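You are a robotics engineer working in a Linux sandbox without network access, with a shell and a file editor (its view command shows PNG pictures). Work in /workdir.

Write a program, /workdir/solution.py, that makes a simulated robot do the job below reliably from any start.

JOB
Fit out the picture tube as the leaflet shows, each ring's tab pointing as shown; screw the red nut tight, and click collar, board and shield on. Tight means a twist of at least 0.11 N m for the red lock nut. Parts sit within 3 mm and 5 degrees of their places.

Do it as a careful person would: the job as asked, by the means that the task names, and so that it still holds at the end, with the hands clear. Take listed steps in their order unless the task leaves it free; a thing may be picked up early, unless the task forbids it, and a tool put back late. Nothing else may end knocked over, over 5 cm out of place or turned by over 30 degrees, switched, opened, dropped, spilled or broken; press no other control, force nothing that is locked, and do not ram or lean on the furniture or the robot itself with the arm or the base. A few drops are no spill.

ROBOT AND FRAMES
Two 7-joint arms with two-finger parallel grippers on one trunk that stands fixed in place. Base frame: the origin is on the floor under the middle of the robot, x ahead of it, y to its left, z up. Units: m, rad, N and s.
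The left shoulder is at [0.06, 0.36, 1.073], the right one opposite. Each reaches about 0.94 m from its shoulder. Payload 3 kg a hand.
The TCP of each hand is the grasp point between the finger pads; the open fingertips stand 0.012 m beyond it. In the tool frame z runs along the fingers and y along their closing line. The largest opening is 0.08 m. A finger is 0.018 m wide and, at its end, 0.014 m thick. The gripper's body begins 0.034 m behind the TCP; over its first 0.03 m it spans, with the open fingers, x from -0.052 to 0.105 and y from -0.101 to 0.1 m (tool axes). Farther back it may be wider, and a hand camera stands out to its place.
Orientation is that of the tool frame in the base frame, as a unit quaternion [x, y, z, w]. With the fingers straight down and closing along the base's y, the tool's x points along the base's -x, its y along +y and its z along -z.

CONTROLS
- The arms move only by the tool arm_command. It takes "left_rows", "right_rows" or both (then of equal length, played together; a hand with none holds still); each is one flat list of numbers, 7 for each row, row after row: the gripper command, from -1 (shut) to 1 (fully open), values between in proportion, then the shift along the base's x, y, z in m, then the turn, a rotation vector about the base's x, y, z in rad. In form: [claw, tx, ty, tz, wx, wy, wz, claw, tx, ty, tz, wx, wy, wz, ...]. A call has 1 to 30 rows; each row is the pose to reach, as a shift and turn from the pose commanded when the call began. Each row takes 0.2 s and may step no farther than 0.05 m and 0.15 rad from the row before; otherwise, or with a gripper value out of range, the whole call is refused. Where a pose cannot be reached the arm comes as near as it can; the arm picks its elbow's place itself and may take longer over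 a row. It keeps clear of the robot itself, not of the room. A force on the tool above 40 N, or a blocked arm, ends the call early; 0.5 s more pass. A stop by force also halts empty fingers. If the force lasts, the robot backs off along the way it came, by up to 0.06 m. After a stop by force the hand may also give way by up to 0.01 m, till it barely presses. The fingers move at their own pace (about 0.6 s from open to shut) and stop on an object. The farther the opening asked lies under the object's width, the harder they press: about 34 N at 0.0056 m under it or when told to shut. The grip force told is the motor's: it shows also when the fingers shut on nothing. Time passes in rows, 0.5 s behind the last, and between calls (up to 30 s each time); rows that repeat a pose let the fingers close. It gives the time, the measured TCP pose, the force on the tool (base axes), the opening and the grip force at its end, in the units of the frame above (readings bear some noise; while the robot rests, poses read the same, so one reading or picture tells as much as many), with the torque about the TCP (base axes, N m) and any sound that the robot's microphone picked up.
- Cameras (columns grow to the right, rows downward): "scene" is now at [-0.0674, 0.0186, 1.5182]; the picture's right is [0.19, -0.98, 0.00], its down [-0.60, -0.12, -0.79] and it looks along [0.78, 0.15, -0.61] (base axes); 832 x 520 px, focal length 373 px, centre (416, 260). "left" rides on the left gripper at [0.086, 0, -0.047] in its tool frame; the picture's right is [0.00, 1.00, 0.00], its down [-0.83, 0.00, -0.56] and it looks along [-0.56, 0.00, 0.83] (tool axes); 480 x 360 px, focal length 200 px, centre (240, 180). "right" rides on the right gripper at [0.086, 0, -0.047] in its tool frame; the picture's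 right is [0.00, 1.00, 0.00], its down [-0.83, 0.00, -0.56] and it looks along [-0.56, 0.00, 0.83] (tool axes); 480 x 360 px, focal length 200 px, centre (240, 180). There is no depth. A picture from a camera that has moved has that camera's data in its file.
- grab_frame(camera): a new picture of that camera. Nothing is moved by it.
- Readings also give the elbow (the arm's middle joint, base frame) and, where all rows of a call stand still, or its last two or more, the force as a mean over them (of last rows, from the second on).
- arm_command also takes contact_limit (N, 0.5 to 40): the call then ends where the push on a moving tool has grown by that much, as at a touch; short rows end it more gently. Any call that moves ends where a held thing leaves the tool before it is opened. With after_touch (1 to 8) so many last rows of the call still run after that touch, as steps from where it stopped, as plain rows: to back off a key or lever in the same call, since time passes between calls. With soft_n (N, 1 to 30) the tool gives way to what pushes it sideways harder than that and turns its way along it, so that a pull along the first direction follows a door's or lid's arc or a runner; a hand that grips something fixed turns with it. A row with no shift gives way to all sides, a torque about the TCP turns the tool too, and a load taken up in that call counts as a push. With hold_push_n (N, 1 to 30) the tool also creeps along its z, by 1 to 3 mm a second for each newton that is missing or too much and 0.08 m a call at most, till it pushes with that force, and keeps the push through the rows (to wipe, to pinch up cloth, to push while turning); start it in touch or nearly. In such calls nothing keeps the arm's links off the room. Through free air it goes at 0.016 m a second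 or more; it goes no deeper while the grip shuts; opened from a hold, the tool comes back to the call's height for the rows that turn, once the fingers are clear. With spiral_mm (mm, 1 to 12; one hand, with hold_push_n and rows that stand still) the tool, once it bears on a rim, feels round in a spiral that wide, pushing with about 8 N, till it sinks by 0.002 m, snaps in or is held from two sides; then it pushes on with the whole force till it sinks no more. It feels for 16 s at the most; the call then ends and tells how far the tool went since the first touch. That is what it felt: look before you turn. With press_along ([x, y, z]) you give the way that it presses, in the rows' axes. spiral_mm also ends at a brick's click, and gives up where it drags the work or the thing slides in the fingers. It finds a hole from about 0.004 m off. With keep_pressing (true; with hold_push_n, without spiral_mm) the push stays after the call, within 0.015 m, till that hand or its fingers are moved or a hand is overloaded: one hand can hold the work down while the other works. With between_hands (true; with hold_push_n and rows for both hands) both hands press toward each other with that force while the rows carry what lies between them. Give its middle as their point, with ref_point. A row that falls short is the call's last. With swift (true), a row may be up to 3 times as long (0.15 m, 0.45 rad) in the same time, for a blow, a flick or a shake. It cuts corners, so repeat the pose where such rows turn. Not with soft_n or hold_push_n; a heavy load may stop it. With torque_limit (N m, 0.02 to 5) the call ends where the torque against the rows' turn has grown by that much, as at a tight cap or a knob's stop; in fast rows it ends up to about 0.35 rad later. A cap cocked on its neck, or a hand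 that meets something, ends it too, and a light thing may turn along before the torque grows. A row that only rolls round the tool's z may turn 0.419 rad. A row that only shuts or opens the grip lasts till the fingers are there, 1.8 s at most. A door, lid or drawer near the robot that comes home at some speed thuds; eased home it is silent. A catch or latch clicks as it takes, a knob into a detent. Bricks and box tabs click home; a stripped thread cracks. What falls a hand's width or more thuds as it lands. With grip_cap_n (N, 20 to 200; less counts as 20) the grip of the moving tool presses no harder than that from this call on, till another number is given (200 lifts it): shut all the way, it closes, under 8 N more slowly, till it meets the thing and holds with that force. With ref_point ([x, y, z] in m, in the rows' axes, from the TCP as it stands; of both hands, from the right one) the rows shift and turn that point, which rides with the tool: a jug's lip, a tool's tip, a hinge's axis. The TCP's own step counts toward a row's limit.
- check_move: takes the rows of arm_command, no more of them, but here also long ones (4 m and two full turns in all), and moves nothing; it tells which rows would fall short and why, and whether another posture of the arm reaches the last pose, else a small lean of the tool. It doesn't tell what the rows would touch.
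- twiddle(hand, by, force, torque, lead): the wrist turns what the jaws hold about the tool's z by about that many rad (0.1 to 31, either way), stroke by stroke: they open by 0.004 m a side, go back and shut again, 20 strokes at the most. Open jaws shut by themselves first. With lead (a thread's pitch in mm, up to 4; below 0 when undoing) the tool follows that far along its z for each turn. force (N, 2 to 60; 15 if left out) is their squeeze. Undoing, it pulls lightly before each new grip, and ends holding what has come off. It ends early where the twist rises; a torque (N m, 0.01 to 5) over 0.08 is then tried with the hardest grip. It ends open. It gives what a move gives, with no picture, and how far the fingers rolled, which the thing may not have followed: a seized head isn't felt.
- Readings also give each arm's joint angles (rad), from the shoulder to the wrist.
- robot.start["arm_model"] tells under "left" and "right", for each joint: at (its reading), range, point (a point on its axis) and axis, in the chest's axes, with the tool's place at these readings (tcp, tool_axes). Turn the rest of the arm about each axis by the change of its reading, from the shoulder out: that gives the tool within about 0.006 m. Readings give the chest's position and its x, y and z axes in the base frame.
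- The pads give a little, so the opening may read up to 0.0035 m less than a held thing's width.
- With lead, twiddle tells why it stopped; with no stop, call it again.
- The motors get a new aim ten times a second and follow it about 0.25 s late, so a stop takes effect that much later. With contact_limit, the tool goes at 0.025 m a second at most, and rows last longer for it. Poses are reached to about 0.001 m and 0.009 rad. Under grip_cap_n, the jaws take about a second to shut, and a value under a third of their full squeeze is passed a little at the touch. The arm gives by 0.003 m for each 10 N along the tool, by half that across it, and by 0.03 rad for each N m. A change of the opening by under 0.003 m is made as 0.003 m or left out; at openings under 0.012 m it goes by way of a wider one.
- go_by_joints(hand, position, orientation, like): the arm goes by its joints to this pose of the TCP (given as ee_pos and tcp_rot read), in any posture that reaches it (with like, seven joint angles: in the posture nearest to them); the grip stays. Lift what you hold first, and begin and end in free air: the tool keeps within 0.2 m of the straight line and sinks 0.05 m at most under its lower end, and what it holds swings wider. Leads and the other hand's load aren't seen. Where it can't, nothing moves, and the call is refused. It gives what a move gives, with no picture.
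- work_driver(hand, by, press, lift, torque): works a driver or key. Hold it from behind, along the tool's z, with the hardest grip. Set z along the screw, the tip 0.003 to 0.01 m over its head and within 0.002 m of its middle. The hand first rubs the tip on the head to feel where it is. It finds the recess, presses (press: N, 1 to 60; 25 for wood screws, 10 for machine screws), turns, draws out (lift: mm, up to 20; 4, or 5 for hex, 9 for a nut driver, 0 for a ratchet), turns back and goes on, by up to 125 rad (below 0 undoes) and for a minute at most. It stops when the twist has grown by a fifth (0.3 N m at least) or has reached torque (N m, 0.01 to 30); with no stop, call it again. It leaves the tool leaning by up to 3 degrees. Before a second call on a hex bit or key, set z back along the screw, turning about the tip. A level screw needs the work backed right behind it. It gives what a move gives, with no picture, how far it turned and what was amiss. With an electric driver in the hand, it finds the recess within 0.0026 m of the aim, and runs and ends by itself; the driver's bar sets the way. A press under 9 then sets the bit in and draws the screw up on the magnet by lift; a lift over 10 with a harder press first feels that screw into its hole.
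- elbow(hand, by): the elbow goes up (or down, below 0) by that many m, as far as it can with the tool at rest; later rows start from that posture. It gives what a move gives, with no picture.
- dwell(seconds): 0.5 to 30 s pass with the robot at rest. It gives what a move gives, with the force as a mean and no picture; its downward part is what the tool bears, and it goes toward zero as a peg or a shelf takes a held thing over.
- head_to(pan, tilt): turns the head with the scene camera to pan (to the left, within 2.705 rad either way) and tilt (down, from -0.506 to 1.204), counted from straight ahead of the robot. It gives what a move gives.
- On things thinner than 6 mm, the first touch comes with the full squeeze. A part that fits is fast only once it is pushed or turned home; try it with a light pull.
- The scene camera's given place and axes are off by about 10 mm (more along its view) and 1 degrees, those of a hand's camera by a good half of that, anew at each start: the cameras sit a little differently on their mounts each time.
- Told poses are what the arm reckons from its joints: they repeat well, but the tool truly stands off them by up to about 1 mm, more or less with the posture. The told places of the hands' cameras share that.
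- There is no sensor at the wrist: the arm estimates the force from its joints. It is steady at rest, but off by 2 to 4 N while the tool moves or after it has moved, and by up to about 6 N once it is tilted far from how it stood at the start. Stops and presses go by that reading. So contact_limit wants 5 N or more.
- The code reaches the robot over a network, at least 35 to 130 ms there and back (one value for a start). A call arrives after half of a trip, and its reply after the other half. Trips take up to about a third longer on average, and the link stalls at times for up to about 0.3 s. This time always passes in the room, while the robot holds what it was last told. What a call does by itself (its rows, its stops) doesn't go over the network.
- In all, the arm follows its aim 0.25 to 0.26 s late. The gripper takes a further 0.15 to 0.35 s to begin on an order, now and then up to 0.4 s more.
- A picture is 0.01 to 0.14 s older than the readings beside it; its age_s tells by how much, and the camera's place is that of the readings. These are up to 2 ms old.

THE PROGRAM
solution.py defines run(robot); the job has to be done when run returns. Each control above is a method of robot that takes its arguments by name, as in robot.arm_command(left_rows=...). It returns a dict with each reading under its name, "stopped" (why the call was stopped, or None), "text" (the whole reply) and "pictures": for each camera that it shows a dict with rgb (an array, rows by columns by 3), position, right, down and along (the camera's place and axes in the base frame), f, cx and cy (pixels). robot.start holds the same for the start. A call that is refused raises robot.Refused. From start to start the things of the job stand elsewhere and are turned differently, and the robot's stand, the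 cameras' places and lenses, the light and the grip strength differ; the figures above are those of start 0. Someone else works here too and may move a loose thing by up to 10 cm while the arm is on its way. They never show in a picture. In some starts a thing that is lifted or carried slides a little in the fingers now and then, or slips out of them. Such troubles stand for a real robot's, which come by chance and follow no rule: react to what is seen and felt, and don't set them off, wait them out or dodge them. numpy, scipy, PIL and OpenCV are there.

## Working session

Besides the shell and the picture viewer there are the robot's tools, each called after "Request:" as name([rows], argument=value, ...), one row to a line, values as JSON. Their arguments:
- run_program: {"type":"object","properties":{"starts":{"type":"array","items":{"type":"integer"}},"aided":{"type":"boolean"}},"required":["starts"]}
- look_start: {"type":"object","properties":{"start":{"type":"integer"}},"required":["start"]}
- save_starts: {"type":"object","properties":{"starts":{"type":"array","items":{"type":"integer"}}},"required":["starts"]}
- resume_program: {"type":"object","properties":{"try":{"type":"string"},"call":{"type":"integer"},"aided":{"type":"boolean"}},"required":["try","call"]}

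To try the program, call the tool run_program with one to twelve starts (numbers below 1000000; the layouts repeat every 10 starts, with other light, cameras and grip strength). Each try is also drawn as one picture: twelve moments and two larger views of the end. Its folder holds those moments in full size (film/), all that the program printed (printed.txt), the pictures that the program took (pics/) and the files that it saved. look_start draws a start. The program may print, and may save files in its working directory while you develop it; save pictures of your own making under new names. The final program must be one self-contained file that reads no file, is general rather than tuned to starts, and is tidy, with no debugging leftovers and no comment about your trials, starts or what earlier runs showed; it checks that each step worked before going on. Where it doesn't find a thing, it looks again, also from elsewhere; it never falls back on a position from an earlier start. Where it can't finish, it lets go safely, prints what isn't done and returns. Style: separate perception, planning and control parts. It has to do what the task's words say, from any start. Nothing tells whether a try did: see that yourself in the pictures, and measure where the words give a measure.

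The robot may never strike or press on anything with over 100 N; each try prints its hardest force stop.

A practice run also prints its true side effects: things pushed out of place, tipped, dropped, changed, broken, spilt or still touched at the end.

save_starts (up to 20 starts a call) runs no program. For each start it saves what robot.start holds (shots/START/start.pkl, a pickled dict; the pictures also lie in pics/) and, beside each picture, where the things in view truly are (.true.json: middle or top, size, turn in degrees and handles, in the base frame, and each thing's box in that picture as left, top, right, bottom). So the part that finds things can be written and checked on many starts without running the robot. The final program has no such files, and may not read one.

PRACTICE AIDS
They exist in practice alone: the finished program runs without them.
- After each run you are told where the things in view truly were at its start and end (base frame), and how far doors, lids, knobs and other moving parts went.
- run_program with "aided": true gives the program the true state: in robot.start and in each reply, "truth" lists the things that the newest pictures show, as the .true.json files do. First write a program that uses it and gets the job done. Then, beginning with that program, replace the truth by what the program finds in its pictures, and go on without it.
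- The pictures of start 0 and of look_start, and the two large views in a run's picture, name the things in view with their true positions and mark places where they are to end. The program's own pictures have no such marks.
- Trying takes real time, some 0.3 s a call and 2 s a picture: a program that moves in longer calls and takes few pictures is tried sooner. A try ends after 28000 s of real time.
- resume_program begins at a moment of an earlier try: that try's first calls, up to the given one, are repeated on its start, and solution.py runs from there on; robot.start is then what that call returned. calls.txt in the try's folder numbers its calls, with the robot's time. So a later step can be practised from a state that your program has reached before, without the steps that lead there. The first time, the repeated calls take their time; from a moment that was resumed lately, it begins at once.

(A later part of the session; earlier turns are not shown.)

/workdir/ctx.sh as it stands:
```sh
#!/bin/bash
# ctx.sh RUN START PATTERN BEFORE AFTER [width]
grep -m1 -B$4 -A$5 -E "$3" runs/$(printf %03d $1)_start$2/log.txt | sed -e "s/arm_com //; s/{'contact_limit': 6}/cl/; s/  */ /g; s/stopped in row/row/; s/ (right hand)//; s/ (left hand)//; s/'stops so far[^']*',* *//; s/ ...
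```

```bash
cd /workdir; cat src/10_geometry.py src/20_parts.py
```

```text
# ======================================================================================
# Geometry
# ======================================================================================

def pose(position=(0, 0, 0), turn=(0, 0, 0)):
    """The pose at `position`, turned by the rotation vector `turn`."""
    result = np.eye(4)
    result[:3, :3] = cv2.Rodrigues(np.array(turn, float))[0]
    result[:3, 3] = position
    return result


def upright(position, yaw=0.0):
    return pose(position, UP * yaw)


def shifted(frame, shift):
    result = frame.copy()
    result[..., :3, 3] += shift
    return result


def raised(frame, height):
    return shifted(frame, np.multiply.outer(height, UP))


def placed_at(frame, position):
    return shifted(frame, position - frame[:3, 3])


def nudged(frame, step):
    """`frame` shifted by step[:3] and turned about its origin by step[3:], in outer axes."""
    return placed_at(pose(turn=step[3:]) @ frame, frame[:3, 3] + step[:3])


def step_between(start, end):
    """The step for which nudged(start, step) is `end`."""
    turn = Rotation.from_matrix(end[:3, :3] @ start[:3, :3].T).as_rotvec()
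    return np.r_[end[:3, 3] - start[:3, 3], turn]


def close(first, second, distance, angle):
    step = step_between(first, second)
    return norm(step[:3]) < distance and norm(step[3:]) < angle


def inverse(frame):
    return np.linalg.inv(frame)


def apply(frame, points):
    return points @ frame[:3, :3].T + frame[:3, 3]


def norm(vectors):
    return np.linalg.norm(vectors, axis=-1)


def unit(vectors):
    return vectors / np.maximum(norm(vectors), 1e-12)[..., None]


def heading(bearing):
    """The level unit vector with that bearing."""
    return np.stack([np.cos(bearing), np.sin(bearing), 0 * bearing], -1)


def wrap(angle, period=2 * np.pi):
    return (angle + period / 2) % period - period / 2


def yaw_of(frame):
    return np.arctan2(frame[1, 0] - frame[0, 1], frame[0, 0] + frame[1, 1])


def tilt_of(frame):
    return np.arccos(np.clip(frame[2, 2], -1, 1))


def tool_pose(position, yaw=0.0, lean=(0.0, 0.0)):
    """A hand that points down with its camera toward -x, leant about x and y, then turned by `yaw`."""
    return upright(position, yaw) @ pose(turn=(*lean, 0)) @ pose(turn=(0, np.pi, 0))


def yaw_and_lean(tool):
    """The arguments with which tool_pose gives the orientation of `tool`."""
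    hand = tool @ pose(turn=(0, np.pi, 0))
    yaw = yaw_of(hand)
    return yaw, Rotation.from_matrix((upright((0, 0, 0), -yaw) @ hand)[:3, :3]).as_rotvec()[:2]


def spread(low, high, spacing):
    """The middles of equal pieces, about `spacing` long, of the range from low to high."""
    count = max(1, int(round((high - low) / spacing)))
    return low + (np.arange(count) + 0.5) * (high - low) / count


class Box:
    """A block with the given x, y and z ranges in mm, turned by `yaw` about the z axis."""

    def __init__(self, colour, x, y, z, yaw=0.0, sharp=True):
        self.colour, self.sharp = colour, sharp
        self.low, self.high = np.array([x, y, z], float).T * MM
        self.axes = upright((0, 0, 0), yaw)[:3, :3]

    def distance(self, points):
        points = points @ self.axes
        beyond = np.maximum(self.low - points, points - self.high)
        return norm(np.maximum(beyond, 0)) + np.minimum(beyond.max(-1), 0)

    def hit(self, origins, rays):
        """How far each ray goes till it meets the solid (infinite where it misses)."""
        origins, rays = origins @ self.axes, rays @ self.axes + 1e-12
        first, second = (self.low - origins) / rays, (self.high - origins) / rays
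        enter, leave = np.minimum(first, second).max(-1), np.maximum(first, second).min(-1)
        return np.where((enter < leave) & (enter > 0), enter, np.inf)

    def edges(self, eye, spacing):
        """Points and directions of the lines that may show as edges from `eye`."""
        points, directions = [], []
        for axis in range(3):
            others = [a for a in range(3) if a != axis]
            along = spread(self.low[axis], self.high[axis], spacing)
            for corner in itertools.product(*[(self.low[a], self.high[a]) for a in others]):
                line = np.empty((len(along), 3))
                line[:, axis], line[:, others] = along, corner
                points.append(line)
                directions.append(np.tile(np.eye(3)[axis], (len(along), 1)))
        return np.concatenate(points) @ self.axes.T, np.concatenate(directions) @ self.axes.T


class Cone:
    """An upright cylinder or cut cone, maybe with a bore; sizes in mm."""

    def __init__(self, colour, radius, z, bore=0.0, at=(0, 0), sharp=True):
        self.colour, self.sharp = colour, sharp
        self.radii, self.heights = np.broadcast_to(radius, 2) * MM, np.array(z) * MM
        self.bore, self.middle = bore * MM, np.array([*at, 0]) * MM
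        self.slope = np.diff(self.radii)[0] / np.diff(self.heights)[0]

    def _radius(self, z):
        return self.radii[0] + self.slope * (z - self.heights[0])

    def distance(self, points):
        points = points - self.middle
        radial, z = norm(points[..., :2]), points[..., 2]
        foot = np.clip(z + (radial - self._radius(z)) * self.slope / (1 + self.slope ** 2), *self.heights)
        side = np.hypot(radial - self._radius(foot), z - foot)
        ends = [np.hypot(np.maximum(radial - r, 0), z - height) for r, height in zip(self.radii, self.heights)]
        inside = (radial < self._radius(z)) & (self.heights[0] < z) & (z < self.heights[1])
        return np.minimum(side, np.minimum(*ends)) * np.where(inside, -1, 1)

    @staticmethod
    def _within(origins, rays, radius, growth):
        """The stretch of each ray that lies within a radius that grows along it."""
        a = (rays[..., :2] ** 2).sum(-1) - growth ** 2 + 1e-12
        b = (origins[..., :2] * rays[..., :2]).sum(-1) - radius * growth
        c = (origins[..., :2] ** 2).sum(-1) - radius ** 2
        root = np.sqrt(np.maximum(b * b - a * c, 0)) / np.abs(a)
        near, far = -b / a - root, -b / a + root
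        return (np.where(a > 0, near, np.where(growth > 0, far, -np.inf)),
                np.where(a > 0, far, np.where(growth > 0, np.inf, near)))

    def hit(self, origins, rays):
        origins, rise = origins - self.middle, rays[..., 2] + 1e-12
        first, second = ((height - origins[..., 2]) / rise for height in self.heights)
        enter, leave = self._within(origins, rays, self._radius(origins[..., 2]), self.slope * rise)
        enter, leave = np.maximum(enter, np.minimum(first, second)), np.minimum(leave, np.maximum(first, second))
        if self.bore:
            hole, wall = self._within(origins, rays, self.bore, 0.0)
            enter = np.where((hole < enter) & (enter < wall), wall, enter)
        return np.where((enter < leave) & (enter > 0), enter, np.inf)

    def edges(self, eye, spacing):
        points, directions = [], []
        circles = list(zip(self.radii, self.heights)) + [(self.bore, z) for z in self.heights if self.bore]
        for radius, z in circles:
            angles = spread(0, 2 * np.pi, spacing / radius)
            outward = heading(angles)
            points.append(outward * radius + UP * z)
            directions.append(np.cross(UP, outward))
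        eye = eye - self.middle
        cosine = self._radius(eye[2]) / max(norm(eye[:2]), 1e-9)
        if abs(cosine) < 1:
            z = spread(*self.heights, spacing)
            for angle in np.arctan2(eye[1], eye[0]) + np.arccos(cosine) * np.array([-1, 1]):
                outward = heading(angle)
                points.append(np.outer(self._radius(z), outward) + np.outer(z, UP))
                directions.append(np.tile(unit(UP + self.slope * outward), (len(z), 1)))
        return np.concatenate(points) + self.middle, np.concatenate(directions)


class Loop:
    """A level loop of round wire in the shape of a rounded rectangle; sizes in mm."""

    POWER = 5

    def __init__(self, colour, half_sizes, radius):
        self.colour, self.sharp = colour, True
        self.half, self.radius = np.array(half_sizes) * MM, radius * MM

    def _across(self, points):
        """The level offset of points from the wire's middle line, and the way outward."""
        scaled = points[..., :2] / self.half + 1e-9
        size = (np.abs(scaled) ** self.POWER).sum(-1, keepdims=True) ** (1 / self.POWER)
        slope = np.sign(scaled) * np.abs(scaled / size) ** (self.POWER - 1) / self.half
        return (size[..., 0] - 1) / norm(slope), unit(slope)

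    def line(self, angles):
        """Points of the middle line at the given bearings, and the wire's direction there."""
        ways = np.c_[np.cos(angles), np.sin(angles)]
        points = ways / (np.abs(ways / self.half) ** self.POWER).sum(1, keepdims=True) ** (1 / self.POWER)
        outward = np.c_[self._across(points)[1], np.zeros(len(ways))]
        return np.c_[points, np.full(len(ways), self.radius)], np.cross(UP, outward)

    def distance(self, points):
        return np.hypot(self._across(points)[0], points[..., 2] - self.radius) - self.radius

    def hit(self, origins, rays):
        reach = (self.radius - origins[..., 2]) / (rays[..., 2] + 1e-12)
        offset, outward = self._across(origins + reach[..., None] * rays)
        steepness = np.abs(rays[..., 2]) / np.hypot(rays[..., 2], (rays[..., :2] * outward).sum(-1))
        return np.where((np.abs(offset) * steepness < self.radius) & (reach > 0), reach, np.inf)

    def edges(self, eye, spacing):
        points, directions = self.line(spread(0, 2 * np.pi, spacing / self.half.mean()))
        side = unit(np.cross(directions, points - eye)) * self.radius
        return np.r_[points + side, points - side], np.r_[directions, directions]


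class Moved:
    """A solid put at another pose."""

    def __init__(self, solid, frame):
        self.colour, self.sharp = solid.colour, solid.sharp
        self.solid, self.frame, self.back = solid, frame, inverse(frame)

    def distance(self, points):
        return self.solid.distance(apply(self.back, points))

    def hit(self, origins, rays):
        return self.solid.hit(apply(self.back, origins), rays @ self.frame[:3, :3])

    def edges(self, eye, spacing):
        points, directions = self.solid.edges(apply(self.back, eye), spacing)
        return apply(self.frame, points), directions @ self.back[:3, :3]


class Kind:
    """One sort of thing.  Its frame lies at the middle of its underside, with x to its front."""

    def __init__(self, name, shape, period=2 * np.pi, mistakes=()):
        self.name, self.shape = name, shape
        self.period = period  # the turn after which it looks the same; 0 for a round thing
        self.mistakes = mistakes  # turns after which it looks nearly the same
        self.skin = np.concatenate([solid.edges(UP, 6 * MM)[0] for solid in shape])
        self.radius = norm(self.skin[:, :2]).max()
        self.bottom, self.height = self.skin[:, 2].min(), self.skin[:, 2].max()


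class Body:
    """A thing of some kind at some pose."""

    def __init__(self, kind, frame):
        self.kind, self.frame = kind, frame

    def distance(self, points, reach=np.inf):
        """The distance of points from the body; beyond `reach`, a lower bound of it."""
        local = apply(inverse(self.frame), points)
        distances = np.max([norm(local[:, :2]) - self.kind.radius, local[:, 2] - self.kind.height,
                            self.kind.bottom - local[:, 2]], 0)
        near = distances < reach
        if near.any():
            distances[near] = np.min([solid.distance(local[near]) for solid in self.kind.shape], 0)
        return distances


def cast(bodies, eye, rays):
    """How far each ray from `eye` goes, the number of the solid it meets (-1: none), and the solids."""
    reach, index, solids = np.full(len(rays), 1e6), np.full(len(rays), -1), []
    for body in bodies:
        kind, origin, local = body.kind, apply(inverse(body.frame), eye), rays @ body.frame[:3, :3]
        middle, half = (kind.height + kind.bottom) / 2, (kind.height - kind.bottom) / 2
        near = np.flatnonzero(norm(np.cross(local, origin - middle * UP)) < 1.05 * np.hypot(kind.radius, half))
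        for number, solid in enumerate(kind.shape if len(near) else ()):
            hits = solid.hit(origin, local[near])
            first = hits < reach[near]
            reach[near[first]], index[near[first]] = hits[first], len(solids) + number
        solids += kind.shape
    return reach, index, solids


@functools.lru_cache(maxsize=None)
def hand_kind(gap):
    """The palm and the fingers of a hand in its tool frame, with the fingers `gap` mm apart."""
    shape = [Box(None, (-19, 19), (-101, 101), (-100, -34))]
    for side in (-1, 1):
        shape += [Box(None, (-9.5, 9.5), sorted((side * (gap / 2 - 0.5), side * (gap / 2 + 14))), (-10, 12)),
                  Box(None, (-11, 11), sorted((side * (gap / 2 + 1), side * (gap / 2 + 26))), (-34, -8))]
    return Kind("hand", shape)


def magnet_ring(colour):
    return Kind(f"{colour} ring", [Cone(colour, 21.3, (0, 4.2), bore=14.8),
                                   Box(colour, (20.5, 36), (-4.75, 4.75), (0, 4.2))])


TUBE = Kind("tube", [
    Box("dark", (-85.4, 85.4), (-105.4, 105.4), (1.5, 20.6)),
    Box("dark", (-83.4, 83.4), (-103.4, 103.4), (0, 22), sharp=False),
    Box("dark", (-66, 66), (-80, 80), (22, 48), sharp=False),
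    Box("dark", (-56, 56), (-68, 68), (48, 66), sharp=False),
    Cone("dark", (62, 45), (66, 88), sharp=False),
    Cone("grey", (45, 30), (88, 102), sharp=False),
    Cone("grey", (30, 17), (102, 118), sharp=False),
    Cone("grey", (17, 11), (118, 131), sharp=False),
    Cone("grey", 11.1, (131, 202.5)),
    Cone("grey", (11.1, 8), (202.5, 204.5), sharp=False),
    Cone("black", 4.7, (204.5, 214.2)),
    Box("red", (-57, -46), (-9, 9), (70, 84), sharp=False),
    *(Box(colour, (31, 44.7), (-5.75, 5.75), (92, 102.8), yaw=bearing * DEG)
      for colour, bearing in (("red", 0), ("black", 120), ("black", -120)))], mistakes=[np.pi])
# What the tube's funnel bulges beyond those blocks; it counts only where room for the hands is sought.
BULGE = Kind("funnel", [Box(None, (-x, x), (-y, y), z) for x, y, z in ((50, 89, (22, 48)), (44, 82, (48, 58)), (36, 74, (58, 68)))])
COIL = Kind("coil", [Loop("blue", (76.3, 96.3), 5)], np.pi)
YOKE = Kind("yoke", [
    Cone("white", 42.5, (0, 4)),
    Cone("copper", 40.5, (4, 9)),
    Cone("copper", (40.5, 27), (9, 16.5)),
    Cone("black", 26.5, (16.5, 36)),
    Cone("white", 22, (36, 40)),
    Cone("white", 14.3, (40, 76), bore=11.5),
    Box("tan", (23, 33.7), (-11.8, 11.8), (21, 35)),
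    Box("white", (40, 44), (7, 11), (-6, 3)),
    Box("white", (40, 44), (-11, -7), (-6, 3))])
RINGS = PURPLE, GREEN, YELLOW = [magnet_ring(colour) for colour in ("purple", "green", "yellow")]
SPACER = Kind("spacer", [Cone("white", 19.5, (0, 4.2), bore=14.5)], 0)
NUT = Kind("nut", [Cone("red", 19.7, (0, 9), bore=14.6)], 0)
COLLAR = Kind("collar", [Cone("steel", 15.7, (8.8, 9), bore=11.3), Cone(None, 15.7, (0, 8.8), bore=11.3)], 0)
BOARD = Kind("board", [
    Cone("black", 9, (0, 13)),
    Box("brown", (-33, 33), (-28, 28), (13, 14.5)),
    Box("black", (-18, 6), (-17, 17), (14.5, 18.5)),
    Box("white", (25.7, 32.3), (-12, 12), (14.5, 22.5)),
    Cone("blue", 2.5, (14.5, 22.5), at=(28, 21)),
    Cone("blue", 2.5, (14.5, 22.5), at=(28, -21))], mistakes=[np.pi])
SHIELD = Kind("shield", [Box("steel", (-13.8, 13.8), (-18.8, 18.8), (13.4, 13.6)),
                         Box(None, (-13.8, 13.8), (-18.8, 18.8), (0, 13.4))], np.pi, [np.pi / 2])
STANDS = TRAY, YOKE_REST, BOARD_REST = [
    Kind(name, [Box("pale", (-length / 2, length / 2), (-width / 2, width / 2), (0, 8)), *posts], period)
    for name, length, width, period, posts in (
        ("ring board", 185, 270, 2 * np.pi, [Cone("black", radius, z, at=(x, y))
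                                             for x in (14, -54) for y in (-100, -33.3, 33.3, 100)
                                             for radius, z in ((16, (8, 16)), (14, (16, 18.5)))]),
        ("yoke rest", 100, 100, np.pi / 2, [Cone("black", 36, (8, 18)), Cone("black", 24, (18, 21))]),
        ("board rest", 70, 60, np.pi, [Cone("black", 3.5, (8, 16))]))]
POSTS = {kind: Kind("posts", kind.shape[1:]) for kind in STANDS}
PLATE = 8 * MM  # the thickness of the stands' plates

# The leaflet: each part with its place in the tube's frame, in the order of fitting.
LEAFLET = [(kind, upright(np.array([x, 0, z]) * MM, yaw * DEG)) for kind, x, z, yaw in (
    (COIL, 0, 22, 0), (YOKE, 0, 104, 0),
    (PURPLE, 0, 144, -90), (SPACER, 0, 148.2, 0),
    (GREEN, 0, 152.4, 0), (SPACER, 0, 156.6, 0),
    (YELLOW, 0, 160.8, 90), (SPACER, 0, 165, 0),
    (NUT, 0, 169.2, 0), (COLLAR, 0, 180, 0), (BOARD, 0, 205, 0), (SHIELD, -6, 219.7, 0))]
THIN = (*RINGS, SPACER)
CLICKING = (COLLAR, BOARD, SHIELD)
# The shiny parts take on the colours around them; these stand-ins keep only what does not change.
SHINY = {COLLAR: Kind("collar", [Cone(None, 15.7, (0, 9), bore=11.3)], 0),
         SHIELD: Kind("shield", [Box(None, (-13.8, 13.8), (-18.8, 18.8), (0, 13.6)),
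                                 *(Cone("hole", 1.35, (13.5, 13.7), at=(7 * x, 7 * y))
                                   for x in range(-1, 2) for y in range(-2, 3))], np.pi)}
FLAT_TOPS = {BOARD: 18.5 * MM}  # where fingertips press on a part whose middle is not its highest point
LATEST_TOUCH = {YOKE: 30 * MM, COLLAR: 5 * MM}  # how far over its seat a well-aimed part may first bear
DOWN = 5.5 * MM  # a ring that is nearer to its seat cannot be gripped apart from those below
THREAD_START = 174 * MM  # where the nut's underside meets the thread
LOWEST_OVER_NECK = 183.5 * MM  # the lowest tool point at which the palm clears the neck
PAST_NECK = 24.5 * MM  # the finger gap that lets the tips past the neck and onto the collar
FINGERTIP = 12.4 * MM  # beyond the tool point
```

```bash
cd /workdir && cat src/32_fit.py src/52_grasps.py; awk 'length>120{print FILENAME": "FNR": "length}' src/*.py; python3 -m pyflakes lib.py 2>&1 | head; python3 -m pycodestyle --version
```

```text
def colour_samples(kind, frame, eye, rays, cell, others=()):
    """What a grid of rays would show of a part, as {colour: (points, weights)}.

    The points are in the part's frame.  Those of a colour weigh positive, those just beside
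    it negative, so that a perfect match sums to 1.  `cell` is the grid's pitch at the part.
    """
    reach, index, solids = cast([Body(kind, frame), *others], eye, rays.reshape(-1, 3))
    reach, index = reach.reshape(rays.shape[:2]), index.reshape(rays.shape[:2])
    own = (index >= 0) & (index < len(kind.shape))
    names = [solid.colour for solid in solids] + ["nothing"]
    found = {}
    for colour in sorted({solid.colour for solid in kind.shape} - {None}):
        inside = own & np.array([name == colour for name in names])[index]
        if inside.sum() < 4:
            continue
        gap, nearest = ndimage.distance_transform_edt(~inside, return_indices=True)
        differs = np.array([not alike(name, colour) if name else colour == "hole" for name in names])[index]
        beside = differs & (gap * cell < max(3.5 * MM, 0.06 * kind.radius, 1.5 * cell))
        depth = np.where(own, reach, reach[tuple(nearest)])
        points, weights = [], []
        for cells, sign in ((inside, 1), (beside, -1)):
            chosen = np.flatnonzero(cells)
            chosen = chosen[np.random.default_rng(0).permutation(len(chosen))[:120]]
            points.append(eye + rays.reshape(-1, 3)[chosen] * depth.ravel()[chosen, None])
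            weights.append(np.full(len(chosen), sign * inside.sum() ** 0.33 / max(len(chosen), 20)))
        found[colour] = (apply(inverse(frame), np.concatenate(points)), np.concatenate(weights))
    total = sum(weights[weights > 0].sum() for _, weights in found.values())
    return {colour: (points, weights / total) for colour, (points, weights) in found.items()}


class Template:
    """The colours that a view should show of a part at about a given pose."""

    def __init__(self, kind, frame, view, others=()):
        self.view, self.samples = view, {}
        pixels, depth = view.project(apply(frame, kind.skin))
        scale = view.focal / max(np.median(depth), 0.03)
        low = np.maximum(pixels.min(0) - 5 * MM * scale, 0)
        high = np.minimum(pixels.max(0) + 5 * MM * scale, view.rgb.shape[1::-1])
        inside = ((pixels >= low) & (pixels <= high)).all(1).mean()
        self.size = 0.0
        if (high - low).min() > 4 and inside > 0:
            pitch = max((high - low).max() / 70, 0.7)
            grid = np.dstack(np.meshgrid(*[np.arange(a, b, pitch) for a, b in zip(low, high)]))
            others = [*others, view.body]
            self.samples = colour_samples(kind, frame, view.eye, view.rays(grid), pitch / scale, others)
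            self.size = scale * inside ** 2 * bool(self.samples)

    def scores(self, frames):
        """How well the picture fits the part at each of these poses (1: perfectly)."""
        total = np.zeros(len(frames))
        local = (inverse(self.view.camera) @ frames)[:, :3].astype(np.float32)
        for colour, (points, weights) in self.samples.items():
            seen = np.float32(np.c_[points, np.ones(len(points))]) @ local.transpose(0, 2, 1)
            pixels = seen[..., :2] * (self.view.focal / np.maximum(seen[..., 2:], 1e-3)) + self.view.centre
            total += sample(self.view.colour(colour), pixels) @ weights
        return total


def colour_scores(templates, frames):
    sizes = np.array([template.size for template in templates])
    return sizes @ [template.scores(frames) for template in templates] / max(sizes.sum(), 1e-9)


def visible_edges(kind, frame, view, others):
    """The edges of a part that a view should show: points and directions in the part's
    frame, and the colours on their two sides (None where unknown or the same)."""
    eye = apply(inverse(frame), view.eye)
    spacing = max(2 * norm(eye) / view.focal, kind.radius / 40)
    edges = [(*solid.edges(eye, spacing), number) for number, solid in enumerate(kind.shape) if solid.sharp]
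    points, directions = (np.concatenate([edge[k] for edge in edges]) for k in (0, 1))
    owner = np.concatenate([np.full(len(edge[0]), edge[2]) for edge in edges])
    pixels, across = edge_pixels(view, frame, points, directions)
    keep = ((pixels > 6) & (pixels < np.subtract(view.rgb.shape[1::-1], 7))).all(1)
    points, directions, owner, pixels, across = (a[keep] for a in (points, directions, owner, pixels, across))
    bodies = [Body(kind, frame), *others, view.body]
    rays = view.rays(np.concatenate([pixels + shift * across for shift in (-0.3, 0.3, -3, 3)]))
    reach, index, solids = cast(bodies, view.eye, rays)
    behind, index = reach.reshape(4, -1) - norm(apply(frame, points) - view.eye), index.reshape(4, -1)
    mine = index[:2] == owner
    outline = (mine[0] != mine[1]) & (np.where(mine[0], behind[1], behind[0]) > -1.5 * MM)
    crease = mine.all(0) & (behind[:2].max(0) > -0.6 * MM)
    names = np.array([solid.colour for solid in solids] + [None], object)
    at_hand = (index >= len(solids) - len(view.body.kind.shape)).any(0)
    keep = (outline | crease) & ~at_hand
    sides = names[index[:2, keep]]
    sides[:, [alike(*pair) for pair in sides.T]] = None
    return points[keep], directions[keep], sides


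def edge_pixels(view, frame, points, directions):
    """Where edge points lie in a view, and the unit steps across the edges there."""
    pixels = view.project(apply(frame, points))[0]
    along = unit(view.project(apply(frame, points + 0.1 * MM * directions))[0] - pixels)
    return pixels, np.c_[-along[:, 1], along[:, 0]]


def match_edges(view, pixels, across, sides, slack):
    """How far across each edge the picture's edge lies, and how clear that is (0 to 1)."""
    offsets = np.arange(-2.5 * slack - 2, 2.5 * slack + 2.1, 0.5)
    line = pixels[:, None] + offsets[:, None] * across[:, None]
    colours = sample(view.smooth, line)
    slope = norm(colours[:, 2:] - colours[:, :-2])[:, 1:-1]
    change = np.zeros(line.shape[:2])
    for colour in set(sides.ravel()) - {None}:
        sign = (sides[1] == colour) * 1.0 - (sides[0] == colour)
        change += sign[:, None] * sample(view.colour(colour), line)
    known = (sides != None).any(0)[:, None]  # noqa: E711
    expected = np.where(known, np.clip(0.3 + 1.5 * (change[:, 4:] - change[:, :-4]), 0, 1), 0.5)
    offsets = offsets[2:-2]
    peak = (slope[:, 1:-1] >= slope[:, 2:]) & (slope[:, 1:-1] > slope[:, :-2])
    clear = (slope / (slope + 0.08) * expected)[:, 1:-1] * peak
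    best = (clear * np.exp(-0.5 * (offsets[1:-1] / slack) ** 2)).argmax(1)
    rows = np.arange(len(best))
    before, top, after = (slope[rows, best + k] for k in range(3))
    fine = 0.25 * (before - after) / np.minimum(before - 2 * top + after, -1e-6)
    return offsets[best + 1] + np.clip(fine, -0.25, 0.25), clear[rows, best]


def best_turn(kind, frame, views, others, span):
    """The turn about its axis, within `span`, at which a round part's blocks lie best on the pictures' edges."""
    blocks, body = (Kind(kind.name, [solid for solid in kind.shape if isinstance(solid, sort)]) for sort in (Box, Cone))
    turns = np.arange(-span, span, 0.4 * DEG)
    scores = -(turns / span) ** 2
    for view in views:
        points, directions, _ = visible_edges(blocks, frame, view, [Body(body, frame), *others])
        for number, turn in enumerate(turns if len(points) else ()):
            pixels, across = edge_pixels(view, frame @ upright((0, 0, 0), turn), points, directions)
            steps = np.array([across, across[:, ::-1] * (-1, 1)])
            slope, other_way = norm(sample(view.smooth, pixels + steps) - sample(view.smooth, pixels - steps))
            scores[number] += (np.maximum(slope - other_way, 0) / (slope + 0.08)).sum()
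    return turns[ndimage.gaussian_filter1d(scores, 1).argmax()]


class Fit:
    """Finds the pose of a part in some views, near a guess.

    `doubt` holds the guess's likely error along and about the axes of the pose `pivot` (else
    the base's axes through the part); `others` are bodies that may hide the part.
    Results: frame, score (colours), support (edges), and how far it lies off the guess (surprise).
    """

    def __init__(self, kind, views, guess, doubt, pivot=None, others=(), search=True):
        self.kind, self.views, self.guess, self.others = kind, views, guess, list(others)
        pivot = pose(guess[:3, 3]) if pivot is None else pivot
        self.basis = np.kron(np.eye(2), pivot[:3, :3]) * doubt
        self.basis[:3, 3:] = np.cross(self.basis[3:, 3:].T, guess[:3, 3] - pivot[:3, 3]).T
        self.frame, self.support = guess, 0.0
        coloured = any(solid.colour for solid in kind.shape)
        if search and coloured:
            self._search()
        for slack in (2.0, 1.2, 0.8):
            self._snap(slack)
            if kind is YOKE and slack == 2.0:
                self._turn()
        self.score = colour_scores(self._templates(), self.frame[None])[0] if coloured else 0.5
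        self.surprise = norm(np.linalg.solve(self.basis, step_between(self.guess, self.frame)))
        self.merit = self.score + self.support
        self.good = self.score > 0.2 and self.support > 0.5

    def _templates(self):
        return [Template(self.kind, self.frame, view, self.others) for view in self.views]

    def _search(self):
        """A narrowing random search for the pose at which the colours fit best."""
        random, middle, width = np.random.default_rng(0), np.zeros(6), np.full(6, 1.2)
        for round_number in range(6):
            if round_number % 3 == 0:
                templates = self._templates()
            tries = middle + width * np.r_[np.zeros((1, 6)), random.normal(size=(250, 6))]
            steps = tries @ self.basis.T
            frames = np.tile(self.guess, (len(steps), 1, 1))
            frames[:, :3, :3] = Rotation.from_rotvec(steps[:, 3:]).as_matrix() @ self.guess[:3, :3]
            frames[:, :3, 3] += steps[:, :3]
            order = np.argsort(0.004 * (tries ** 2).sum(1) - colour_scores(templates, frames))
            middle, width = tries[order[0]], 0.45 * width + 0.3 * tries[order[:12]].std(0)
            self.frame = frames[order[0]]

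    def _turn(self):
        """Finds the turn of a part that shows it only by a few small blocks."""
        turn = upright((0, 0, 0), best_turn(self.kind, self.frame, self.views, self.others, 15 * DEG))
        self.frame = self.frame @ turn
        self.guess = self.guess @ upright((0, 0, 0), yaw_of(inverse(self.guess) @ self.frame))

    def _snap(self, slack):
        """Gauss-Newton steps that lay the part's edges on those in the pictures."""
        edges = [(view, *visible_edges(self.kind, self.frame, view, self.others)) for view in self.views]
        edges = [edge for edge in edges if len(edge[1]) > 8]
        prior = np.linalg.inv(self.basis @ self.basis.T)
        for _ in range(4 if edges else 0):
            system, pull, agree = prior.copy(), prior @ step_between(self.frame, self.guess), []
            for view, points, directions, sides in edges:
                pixels, across = edge_pixels(view, self.frame, points, directions)
                miss, clear = match_edges(view, pixels, across, sides, slack)
                world = apply(self.frame, points)
                scale = view.focal / view.project(world)[1]
                slope = np.c_[across, -(across * (pixels - view.centre)).sum(1) / view.focal]
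                slope = slope @ view.camera[:3, :3].T * scale[:, None]
                slope = np.c_[slope, np.cross(world - self.frame[:3, 3], slope)]
                weight = clear / (1 + (miss / (0.6 * slack)) ** 2) ** 2 * min(1, 150 / len(miss)) / 0.7 ** 2
                system += slope.T @ (slope * weight[:, None])
                pull += slope.T @ (weight * miss)
                agree.append((clear > 0.15) & (np.abs(miss) < np.maximum(1, 0.6 * MM * scale)))
            self.frame = nudged(self.frame, np.linalg.solve(system, pull))
            self.support = np.concatenate(agree).mean()


class Grasp:
    """A way to hold a part; `tool` is the tool's pose in the part's frame.

    The pads meet the part at `site`, `depth` beyond the tool point and `aside` of their middle
    (all in mm).  The camera lies opposite to the bearing `yaw`, and the hand leans by `lean`
    about the closing line.
    """

    PLAY = 14 * MM  # how much wider than the part the fingers open

    def __init__(self, site, yaw, lean, depth, width, cost=0.0, aside=0.0):
        self.site, self.yaw, self.lean, self.width = np.array(site) * MM, yaw * DEG, lean * DEG, width * MM
        self.tool = tool_pose(self.site, self.yaw, (0, self.lean)) @ pose((-aside * MM, 0, -depth * MM))
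        self.opening = min(self.width + self.PLAY, 80 * MM)
        self.cost = cost + (lean / 25) ** 2

    def start(self, frame):
        """The tool pose for the part at the pose `frame`."""
        return frame @ self.tool

    def cost_for(self, part):
        """The cost, which grows each time that this grasp has missed the part, or one along the same line."""
        alike = [other for other in part.misses
                 if abs(wrap(self.yaw - other.yaw, np.pi)) < 25 * DEG and norm(self.site - other.site) < 15 * MM]
        return self.cost + 1.25 * (len(alike) + alike.count(self))


class WallGrasp(Grasp):
    """A hold on a ring's wall or tab, with the closing line level even if the ring leans."""

    PLAY = 9 * MM

    def start(self, frame):
        tool, site = frame @ self.tool, apply(frame, self.site)
        roll = pose(turn=np.arcsin(tool[2, 1]) * unit(np.cross(UP, tool[:3, 1])))
        return shifted(roll @ shifted(tool, -site), site)

    def cost_for(self, part):
        """A hold on the low side of a leaning ring would lever it against what it leans on."""
        return super().cost_for(part) + 400 * max(-part.frame[2, :2] @ self.site[:2], 0)


def round_grasps(kind, height, depths, width, leans, step=15):
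    """Grasps from all sides but that of a tab; the first of the depths is the best."""
    yaws = [yaw for yaw in range(0, 360, step) if kind not in RINGS or abs(wrap(yaw, 180)) <= 45]
    return [Grasp((0, 0, height), yaw, lean, depth, width, 0.5 * rank)
            for yaw in yaws for lean in leans for rank, depth in enumerate(depths)]


def rescue_grasps(kind):
    """Grasps for a ring that has fallen where it is hemmed in: by the pads' corners, by its wall or by its tab."""
    radius, bore, middle = kind.shape[0].radii[0] / MM, kind.shape[0].bore / MM, kind.height / MM / 2
    grasps = []
    for yaw, lean in itertools.product(range(0, 360, 10), (-32, -25, -18, -10, 10, 18, 25, 32)):
        if kind not in RINGS or abs(wrap(yaw, 180)) <= 50:
            depth = FINGERTIP / MM - (middle - 0.4 - 3.5 * np.sin(abs(lean) * DEG)) / np.cos(lean * DEG)
            grasps.append(Grasp((0, 0, middle), yaw, lean, depth, 2 * radius, 2.0, -5.5 * np.sign(lean)))
    if kind is not COLLAR:
        wall = radius - np.sqrt(bore ** 2 - 9 ** 2)  # the finger in the bore bears with its two corners
        holds = [((radius - wall / 2) * heading(bearing * DEG), bearing + 90, wall)
                 for bearing in range(0, 360, 15) if kind not in RINGS or abs(wrap(bearing, 360)) > 40]
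        holds += [(np.array([31.5, 0, 0]), 0, 9.5)] * (kind in RINGS)
        grasps += [WallGrasp(site + middle * UP, yaw + flip, lean, 12.7 - middle - deeper, width, 1.5 - deeper / 3)
                   for site, yaw, width in holds for flip in (0, 180) for lean in (0, -10, 10, -20, 20) for deeper in (1.5, 0)]
    return grasps


def flat_grasps(height, depths, sizes, offsets, leans, lean_cost=0):
    """Grasps across either side of a rectangle, at its middle or off it."""
    grasps = []
    for yaw, offset in itertools.product((0, 90, 180, 270), offsets):
        length, width = np.roll(sizes, yaw // 90)
        site = apply(upright(UP * height, yaw * DEG), np.array([offset, 0, 0]))
        cost = abs(offset) / 15 + 0.3 * (length < width)
        grasps += [Grasp(site, yaw, lean, depth, width, cost + 0.5 * rank + lean_cost * bool(lean))
                   for lean in leans for rank, depth in enumerate(depths)]
    return grasps


def coil_grasps():
    """Grasps across the wire, off the middle of a side so that the palm passes the neck."""
    sides = [(side + sign * offset, cost) for side, offsets, cost in
             ((0, (30, 36), 0), (180, (30, 36), 0), (90, (25,), 1.5), (270, (25,), 1.5)) for offset in offsets for sign in (-1, 1)]
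    bearings, costs = np.transpose(sides)
    return [Grasp(point / MM, np.arctan2(way[1], way[0]) / DEG + flip, 0, 7.8, 10, cost)
            for point, way, cost in zip(*COIL.shape[0].line(bearings * DEG), costs) for flip in (0, 180)]


@functools.lru_cache(maxsize=None)
def grasps_for(kind, fitting):
    """The grasps with which a kind of part can be fitted, or else those that can shift it."""
    steep = (0, -15, 15, -25, 25, -35, 35, -42, 42, -49, 49)
    slight = (0, -10, 10, -18, 18, -25, 25, -32, 32)
    if kind is COIL:
        return coil_grasps()
    if kind is YOKE and fitting:
        grasps = round_grasps(kind, 70, (7, 10.5), 28.6, (0, -10, 10))
        return [grasp for grasp in grasps if abs(wrap(grasp.yaw - np.pi)) < 50 * DEG]
    if kind is YOKE:
        return round_grasps(kind, 66, (4,), 28.6, steep[:5]) + round_grasps(kind, 66, (4,), 28.6, (*steep[5:], -56, -63), 5)
    if kind is BOARD and fitting:
        return flat_grasps(13.75, (3, 6, 8.5), (66, 56), (0,), (0, -18, 18), 3)
    if kind is BOARD:
        return flat_grasps(13.75, (3, 6, 8.5), (66, 56), (0, -12, 12, -20, 20), steep)
    if kind is SHIELD:
        return flat_grasps(9, (7, 9), (27.6, 37.6), (0,), (0, -18, 18) if fitting else slight, 3 * fitting)
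    if kind is COLLAR and fitting:  # the fingertips have to stay clear of the nut
        return [grasp for lean in slight[:5] for grasp in round_grasps(kind, 4.5, (10.3 + abs(lean) / 14,), 31.4, (lean,))]
    height, depths = {COLLAR: (4.5, (9, 10.5)), NUT: (4.5, (7, 9))}.get(kind, (2.1, (9.4, 10.6)))
    grasps = round_grasps(kind, height, depths, 2 * kind.shape[0].radii[0] / MM, slight)
    return grasps if fitting else grasps + rescue_grasps(kind)


PINCH_OPENING = 40 * MM


def fingertips(gap):
    """The corners of the fingertips in the tool frame."""
    return np.array([(x, side * (gap / 2 + y), FINGERTIP)
                     for x in (-9 * MM, 9 * MM) for y in (0, 14 * MM) for side in (-1, 1)])


def squared(grip, grasp, kind):
    """A part's pose in the tool frame as the shut fingers leave it: centred, and flat against the pads."""
    wanted = inverse(grasp.tool)
    site = apply(grip, grasp.site)
    if kind not in RINGS or isinstance(grasp, WallGrasp):
        grip = wanted
    return shifted(grip, site * [1, 0, 1] - apply(grip, grasp.site))


class Transfer:
    """A plan to take a part with an arm and a grasp, and to bring it to the pose `goal` (its seat if it `fits`)."""

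    def __init__(self, arm, grasp, goal, fits, cost):
        self.arm, self.grasp, self.goal, self.fits, self.cost = arm, grasp, goal, fits, cost
        self.opening = grasp.opening

    def start(self, frame):
        return self.grasp.start(frame)


def press_pose(yaw, lean):
    """The pose of the shut hand with the lowest part of its fingertips at the origin."""
    tool = tool_pose((0, 0, 0), yaw, lean)
    return tool @ pose((*np.sign(tool[2, :2].round(6)) * (8 * MM, 12 * MM), -FINGERTIP))


PRESSES = np.array([press_pose(yaw * DEG, np.array([side, lean]) * DEG) for yaw in range(0, 360, 10)
                    for lean in (-56, -42, -28, -14, 0, 14, 28, 35, 42, 49, 56, 63) for side in range(-40, 41, 8)])


class Drag:
    """A plan to slide a part under the shut fingertips, which press on `site` (in its frame) and `turn` on the way."""

    fits, opening = False, 14 * MM

    def __init__(self, arm, site, press, shift, turn, cost):
        self.arm, self.site, self.press, self.shift, self.turn, self.cost = arm, site, press, shift, turn, cost

    def start(self, frame):
        return self.tool(apply(frame, self.site), 0)

    def tool(self, point, share):
        """The tool pose after a share of the way from `point`."""
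        return upright(point + share * self.shift, share * self.turn) @ self.press


src/20_parts.py: 32: 132
src/42_tracking.py: 66: 133
src/42_tracking.py: 77: 122
src/50_kinematics.py: 8: 123
src/50_kinematics.py: 67: 123
src/50_kinematics.py: 79: 129
src/52_grasps.py: 64: 127
src/52_grasps.py: 83: 131
src/52_grasps.py: 100: 124
src/52_grasps.py: 108: 123
src/54_planner.py: 86: 123
src/54_planner.py: 105: 124
src/54_planner.py: 327: 123
python3.13: No module named pyflakes
python3.13: No module named pycodestyle
```

```bash
cd /workdir && for r in 021 022 023 025 030 033 034; do grep -H "FAILED" runs/${r}_start*/log.txt | grep -v "coil is not in its place" | sed 's/runs\///; s/\/log.txt: */ /; s/  */ /g' | awk '{k=$1; $1="";$3="";$4=""; a[k]=a[k] ";" substr($0,1,62)} END{for(k in a) print k, substr(a[k],1,330)}' | sort; done
```

```text
022_start20 ; 67   the coil is out of reach; 70   the coil is out of reach; 73   the coil is out of reach; 76   the coil is out of reach; 79   the coil is out of reach; 81   the coil is out of reach; 83   the coil is out of reach; 85   the coil is out of reach
022_start22 ; 220   arm_command was refused: rows must be a list of 7 to 21; 232   arm_command was refused: rows must be a list of 7 to 21; 294   arm_command was refused: rows must be a list of 7 to 21; 307   arm_command was refused: rows must be a list of 7 to 21; 749   arm_command was refused: rows must be a list of 7 to 21; 762   arm_com
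022_start23 ; 164   arm_command was refused: rows must be a list of 7 to 21; 176   arm_command was refused: rows must be a list of 7 to 21; 288   arm_command was refused: rows must be a list of 7 to 21; 300   arm_command was refused: rows must be a list of 7 to 21; 468   the yellow ring is not in its place; 702   arm_command was refused: ro
022_start24 ; 62   the coil is out of reach; 66   the coil is out of reach; 69   the coil is out of reach; 72   the coil is out of reach; 75   the coil is out of reach; 78   the coil is out of reach; 81   the coil is out of reach; 83   the coil is out of reach
022_start25 ; 554   the fingers met something on the way to the board
022_start26 ; 64   the coil is out of reach; 67   the coil is out of reach; 70   the coil is out of reach; 73   the coil is out of reach; 76   the coil is out of reach; 79   the coil is out of reach; 81   the coil is out of reach; 83   the coil is out of reach
022_start27 ; 126   the board slipped out of the fingers
022_start29 ; 396   the nut is out of reach
023_start30 ; 743   the fingers met something on the way to the board
023_start31 ; 235   the purple ring is not in its place
023_start32 ; 857   the shield does not go on; 874   the shield is out of reach; 877   the shield is out of reach; 880   the shield is out of reach; 884   the shield is out of reach; 887   the shield is out of reach; 890   the shield is out of reach; 893   the shield is out of reach
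023_start33 ; 238   the yoke slipped out of the fingers; 750   the right arm has no free way; 774   the right arm did not get through (it fell short)
023_start34 ; 196   the fingers did not close on the board; 214   the fingers did not close on the board; 570   the nut slipped out of the fingers; 754   the collar slipped out of the fingers
023_start36 ; 625   the right arm did not get through (stopped in row 14 (r; 629   the right arm did not get through (stopped in row 4 (ri
023_start38 ; 690   the right arm did not get through (stopped in row 15 (r
025_start40 ; 344   the green ring slipped out of the fingers; 489   the green ring was not found
025_start43 ; 790   the collar does not go on; 931   the collar does not go on; 994   the right arm did not get through (stopped in row 2 (ri
025_start44 ; 626   the right arm has no free way; 811   the right arm has no free way; 901   the right arm did not get through (stopped in row 16 (r
025_start45 ; 609   the fingers met something on the way to the board
025_start46 ; 369   the purple ring is not in its place
030_start50 ; 451   the spacer is not in its place
030_start53 ; 237   the yoke is out of reach; 898   the fingers met something on the way to the shield; 918   the fingers met something on the way to the shield; 932   the fingers met something on the way to the shield; 952   the fingers met something on the way to the shield
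030_start54 ; 360   the purple ring is not in its place
030_start55 ; 12   the left arm did not get through (it fell short)
030_start56 ; 280   the purple ring is not in its place; 529   the nut slipped out of the fingers
033_start62 ; 554   the purple ring is not in its place
033_start66 ; 346   the purple ring is not in its place
033_start67 ; 710   the board is out of reach; 721   the board is out of reach; 759   the board is out of reach; 779   the board is out of reach; 789   the board is out of reach; 827   the board is out of reach; 847   the board is out of reach; 857   the board is out of reach
034_start73 ; 515   the purple ring is not in its place; 544   the purple ring is not in its place
034_start75 ; 557   the yellow ring slipped out of the fingers
034_start78 ; 897   the spacer is not in its place
034_start79 ; 558   the yellow ring slipped out of the fingers; 616   the yellow ring slipped out of the fingers; 1240   the shield does not click
```

```bash
cd /workdir && for a in "34 73" "33 62" "33 66" "30 54" "30 56"; do echo "== $a"; ./ctx.sh $a 'FAILED the purple' 11 12 150 | grep -E "fitted|FAILED|TURN|TAKE|PUT|cl |push" | cut -d'|' -f1; done; ./ctx.sh 34 73 'TURN_TAB' 0 30 150 | grep -E "fitted|FAILED|TURN|TAKE|PUT|cl |push|ATT" | cut -d'|' -f1
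```

```text
== 34 73
 498 c189 PUT_ON
 502 c190 l cl [754.5, 65.0, 1043.7] F [-0.3, -1.4, 0.2] gap 0.0417 J3 -0.002 []
 506 c193 fitted_pose v57 purple ring [755.8, 62.5, 1004.4] y99 t0 off[ 0.1 0. 0.3 -0.1 0.1 3.6] 
 508 c195 fitted_pose v58 purple ring [755.7, 62.6, 1004.6] y99 t0 off[-0.2 0. 0.4 0. -0. 3.6] 
 515 c197 fitted_pose v59 purple ring [755.8, 62.4, 1004.5] y99 t0 off[ 0. -0.1 0.3 -0.1 0. 3.6] 
 515 c197 FAILED the purple ring is not in its place
 520 c198 TURN_TAB purple ring
 530 c202 l cl [752.4, 98.2, 1014.8] F [-0.5, -1.9, 0.6] gap 0.0398 J3 0.086 []
 535 c206 fitted_pose v60 purple ring [755.7, 62.5, 1004.3] y99 t0 off[-0.1 0. 0.2 -0.1 -0.1 3.9] 
 538 c208 fitted_pose v61 purple ring [755.7, 62.5, 1004.4] y99 t0 off[ 0.1 -0.2 0.2 -0.1 -0.1 3.8] 
 544 c210 fitted_pose v62 purple ring [755.8, 62.3, 1004.3] y99 t0 off[ 0.2 -0.5 0.1 -0.2 -0.1 3.9] 
 544 c210 FAILED the purple ring is not in its place
== 33 62
 538 c255 PUT_ON
 542 c256 l cl [728.6, 157.0, 1043.8] F [0.1, -1.0, 2.7] gap 0.0414 J3 0.143 []
 545 c259 fitted_pose v71 purple ring [729.7, 155.4, 1004.3] y98 t0 off[-0. -0.2 0.1 -0. -0.1 4. ] 
 548 c261 fitted_pose v72 purple ring [730.0, 155.2, 1004.1] y98 t0 off[-0. -0.3 -0.1 -0. -0.2 3.9] 
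 554 c263 fitted_pose v73 purple ring [729.9, 155.3, 1004.1] y98 t0 off[-0.1 -0.2 -0.1 0. -0.2 4. ] 
 554 c263 FAILED the purple ring is not in its place
 560 c264 TURN_TAB purple ring
 572 c270 l cl [727.4, 191.3, 1014.4] F [0.3, -0.8, 2.4] gap 0.0407 J3 0.255 []
 577 c274 fitted_pose v74 purple ring [730.2, 155.4, 1004.8] y94 t0 off[ 0.3 -0.1 0.6 0.1 0.1 -0. ] 
 588 c279 TAKE spacer left yaw 150 lean 25 cost 2.2 goal [0.73, 0.155, 1.008]
 597 c284 l cl [756.1, -183.1, 887.6] F [1.5, -0.4, 3.1] gap 0.0532 J3 0.367 []
== 33 66
 329 c162 PUT_ON
 333 c163 l cl [652.6, 147.8, 1043.8] F [0.4, -1.3, 1.1] gap 0.0412 J3 0.253 []
 336 c166 fitted_pose v56 purple ring [650.8, 150.4, 1003.4] y98 t0 off[ 0.2 0.3 -0.7 -0.1 -0.1 2.3] 
 340 c168 fitted_pose v57 purple ring [650.3, 150.4, 1004.9] y98 t0 off[-0.1 0. 0.9 0. -0.1 2.9] 
 346 c170 fitted_pose v58 purple ring [650.5, 150.3, 1004.9] y99 t0 off[ 0.3 0.2 0.9 0. -0. 3.2] 
 346 c170 FAILED the purple ring is not in its place
 352 c171 TURN_TAB purple ring
 364 c177 l cl [647.0, 186.1, 1014.5] F [0.5, -0.5, 1.0] gap 0.0402 J3 0.211 []
 369 c181 fitted_pose v59 purple ring [650.0, 149.8, 1004.5] y97 t0 off[-0.5 -0.2 0.5 0.3 0. 1.1] 
 381 c187 TAKE spacer left yaw 150 lean 18 cost 0.9 goal [0.65, 0.149, 1.008]
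 388 c190 l cl [725.4, -166.2, 887.6] F [-0.3, -1.9, 1.1] gap 0.0532 J3 0.061 []
== 30 54
 345 c185 PUT_ON
 349 c186 l cl [674.8, 163.5, 1043.9] F [0.0, -2.0, 0.2] gap 0.0411 J3 -0.323 []
 352 c189 fitted_pose v56 purple ring [671.2, 166.2, 1005.2] y-80 t0 off[ 0.3 0.5 0.3 -0. -0. -4.1] 
 355 c191 fitted_pose v57 purple ring [671.2, 166.2, 1006.0] y-80 t0 off[ 0.1 0.4 1.1 -0.1 -0. -4.7] 
 360 c193 fitted_pose v58 purple ring [671.1, 166.2, 1005.8] y-80 t0 off[-0. 0.5 0.8 0.2 -0.1 -4.7] 
 360 c193 FAILED the purple ring is not in its place
 363 c194 TURN_TAB purple ring
 372 c198 l cl [679.7, 133.6, 1015.5] F [-0.3, -1.8, -1.3] gap 0.0401 J3 -0.185 []
 376 c202 fitted_pose v59 purple ring [671.4, 165.7, 1005.1] y-76 t0 off[ 0.2 -0.1 0.2 0. -0. -0.2] 
 390 c210 TAKE spacer right yaw 150 lean 18 cost 1.2 goal [0.671, 0.166, 1.009]
 397 c215 r cl [770.9, -156.8, 886.6] F [0.1, -0.6, 1.9] gap 0.053 J3 0.175 []
== 30 56
 266 c148 PUT_ON
 270 c149 l cl [652.9, 146.6, 1043.2] F [-0.8, 0.1, 0.9] gap 0.0415 J3 0.298 []
 272 c152 fitted_pose v45 purple ring [650.8, 149.8, 1003.7] y99 t0 off[-0.1 0. -0.2 -0.1 -0.1 3. ] 
 275 c154 fitted_pose v46 purple ring [650.8, 149.8, 1004.5] y99 t0 off[-0.1 -0. 0.5 0. -0.1 3.5] 
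 280 c156 fitted_pose v47 purple ring [650.8, 149.9, 1004.9] y99 t0 off[-0. 0.3 0.9 -0.5 0. 3.7] 
 280 c156 FAILED the purple ring is not in its place
 283 c157 TURN_TAB purple ring
 294 c163 l cl [647.2, 185.1, 1014.4] F [0.3, -0.9, 0.9] gap 0.0396 J3 0.243 []
 299 c167 fitted_pose v48 purple ring [650.8, 149.7, 1004.3] y96 t0 off[-0. -0.1 0.4 0. 0.1 0.8] 
 311 c173 TAKE spacer left yaw 180 lean 18 cost 0.7 goal [0.651, 0.149, 1.008]
 316 c176 l cl [722.7, -101.7, 887.6] F [-2.4, 1.0, 0.8] gap 0.053 J3 -0.204 []
 520 c198 TURN_TAB purple ring
 530 c202 l cl [752.4, 98.2, 1014.8] F [-0.5, -1.9, 0.6] gap 0.0398 J3 0.086 []
 535 c206 fitted_pose v60 purple ring [755.7, 62.5, 1004.3] y99 t0 off[-0.1 0. 0.2 -0.1 -0.1 3.9] 
 538 c208 fitted_pose v61 purple ring [755.7, 62.5, 1004.4] y99 t0 off[ 0.1 -0.2 0.2 -0.1 -0.1 3.8] 
 544 c210 fitted_pose v62 purple ring [755.8, 62.3, 1004.3] y99 t0 off[ 0.2 -0.5 0.1 -0.2 -0.1 3.9] 
 544 c210 FAILED the purple ring is not in its place
 549 c211 ATTEMPT purple ring
 549 c211 TURN_TAB purple ring
 559 c215 l cl [752.5, 97.7, 1015.0] F [0.6, -1.3, 1.0] gap 0.04 J3 0.059 []
 564 c219 fitted_pose v63 purple ring [756.0, 62.7, 1004.7] y96 t0 off[ 0.3 0. 0.5 -0.1 -0.2 0.5] 
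 564 c219 ATTEMPT spacer
 580 c227 TAKE spacer right yaw 150 lean 18 cost 1.2 goal [0.756, 0.062, 1.008]
 588 c232 r cl [797.3, -250.7, 889.0] F [0.8, -2.1, 1.2] gap 0.0532 J3 0.147 []
 602 c241 PUT_ON
 606 c242 r cl [750.9, 61.7, 1043.2] F [2.1, -1.1, 0.0] gap 0.0376 J3 0.433 []
 609 c245 fitted_pose v68 spacer [754.5, 62.5, 1010.4] y-175 t0 off[-0.6 -0.1 2. 0. -0.1 0. ] 
 609 c245 ATTEMPT green ring
```

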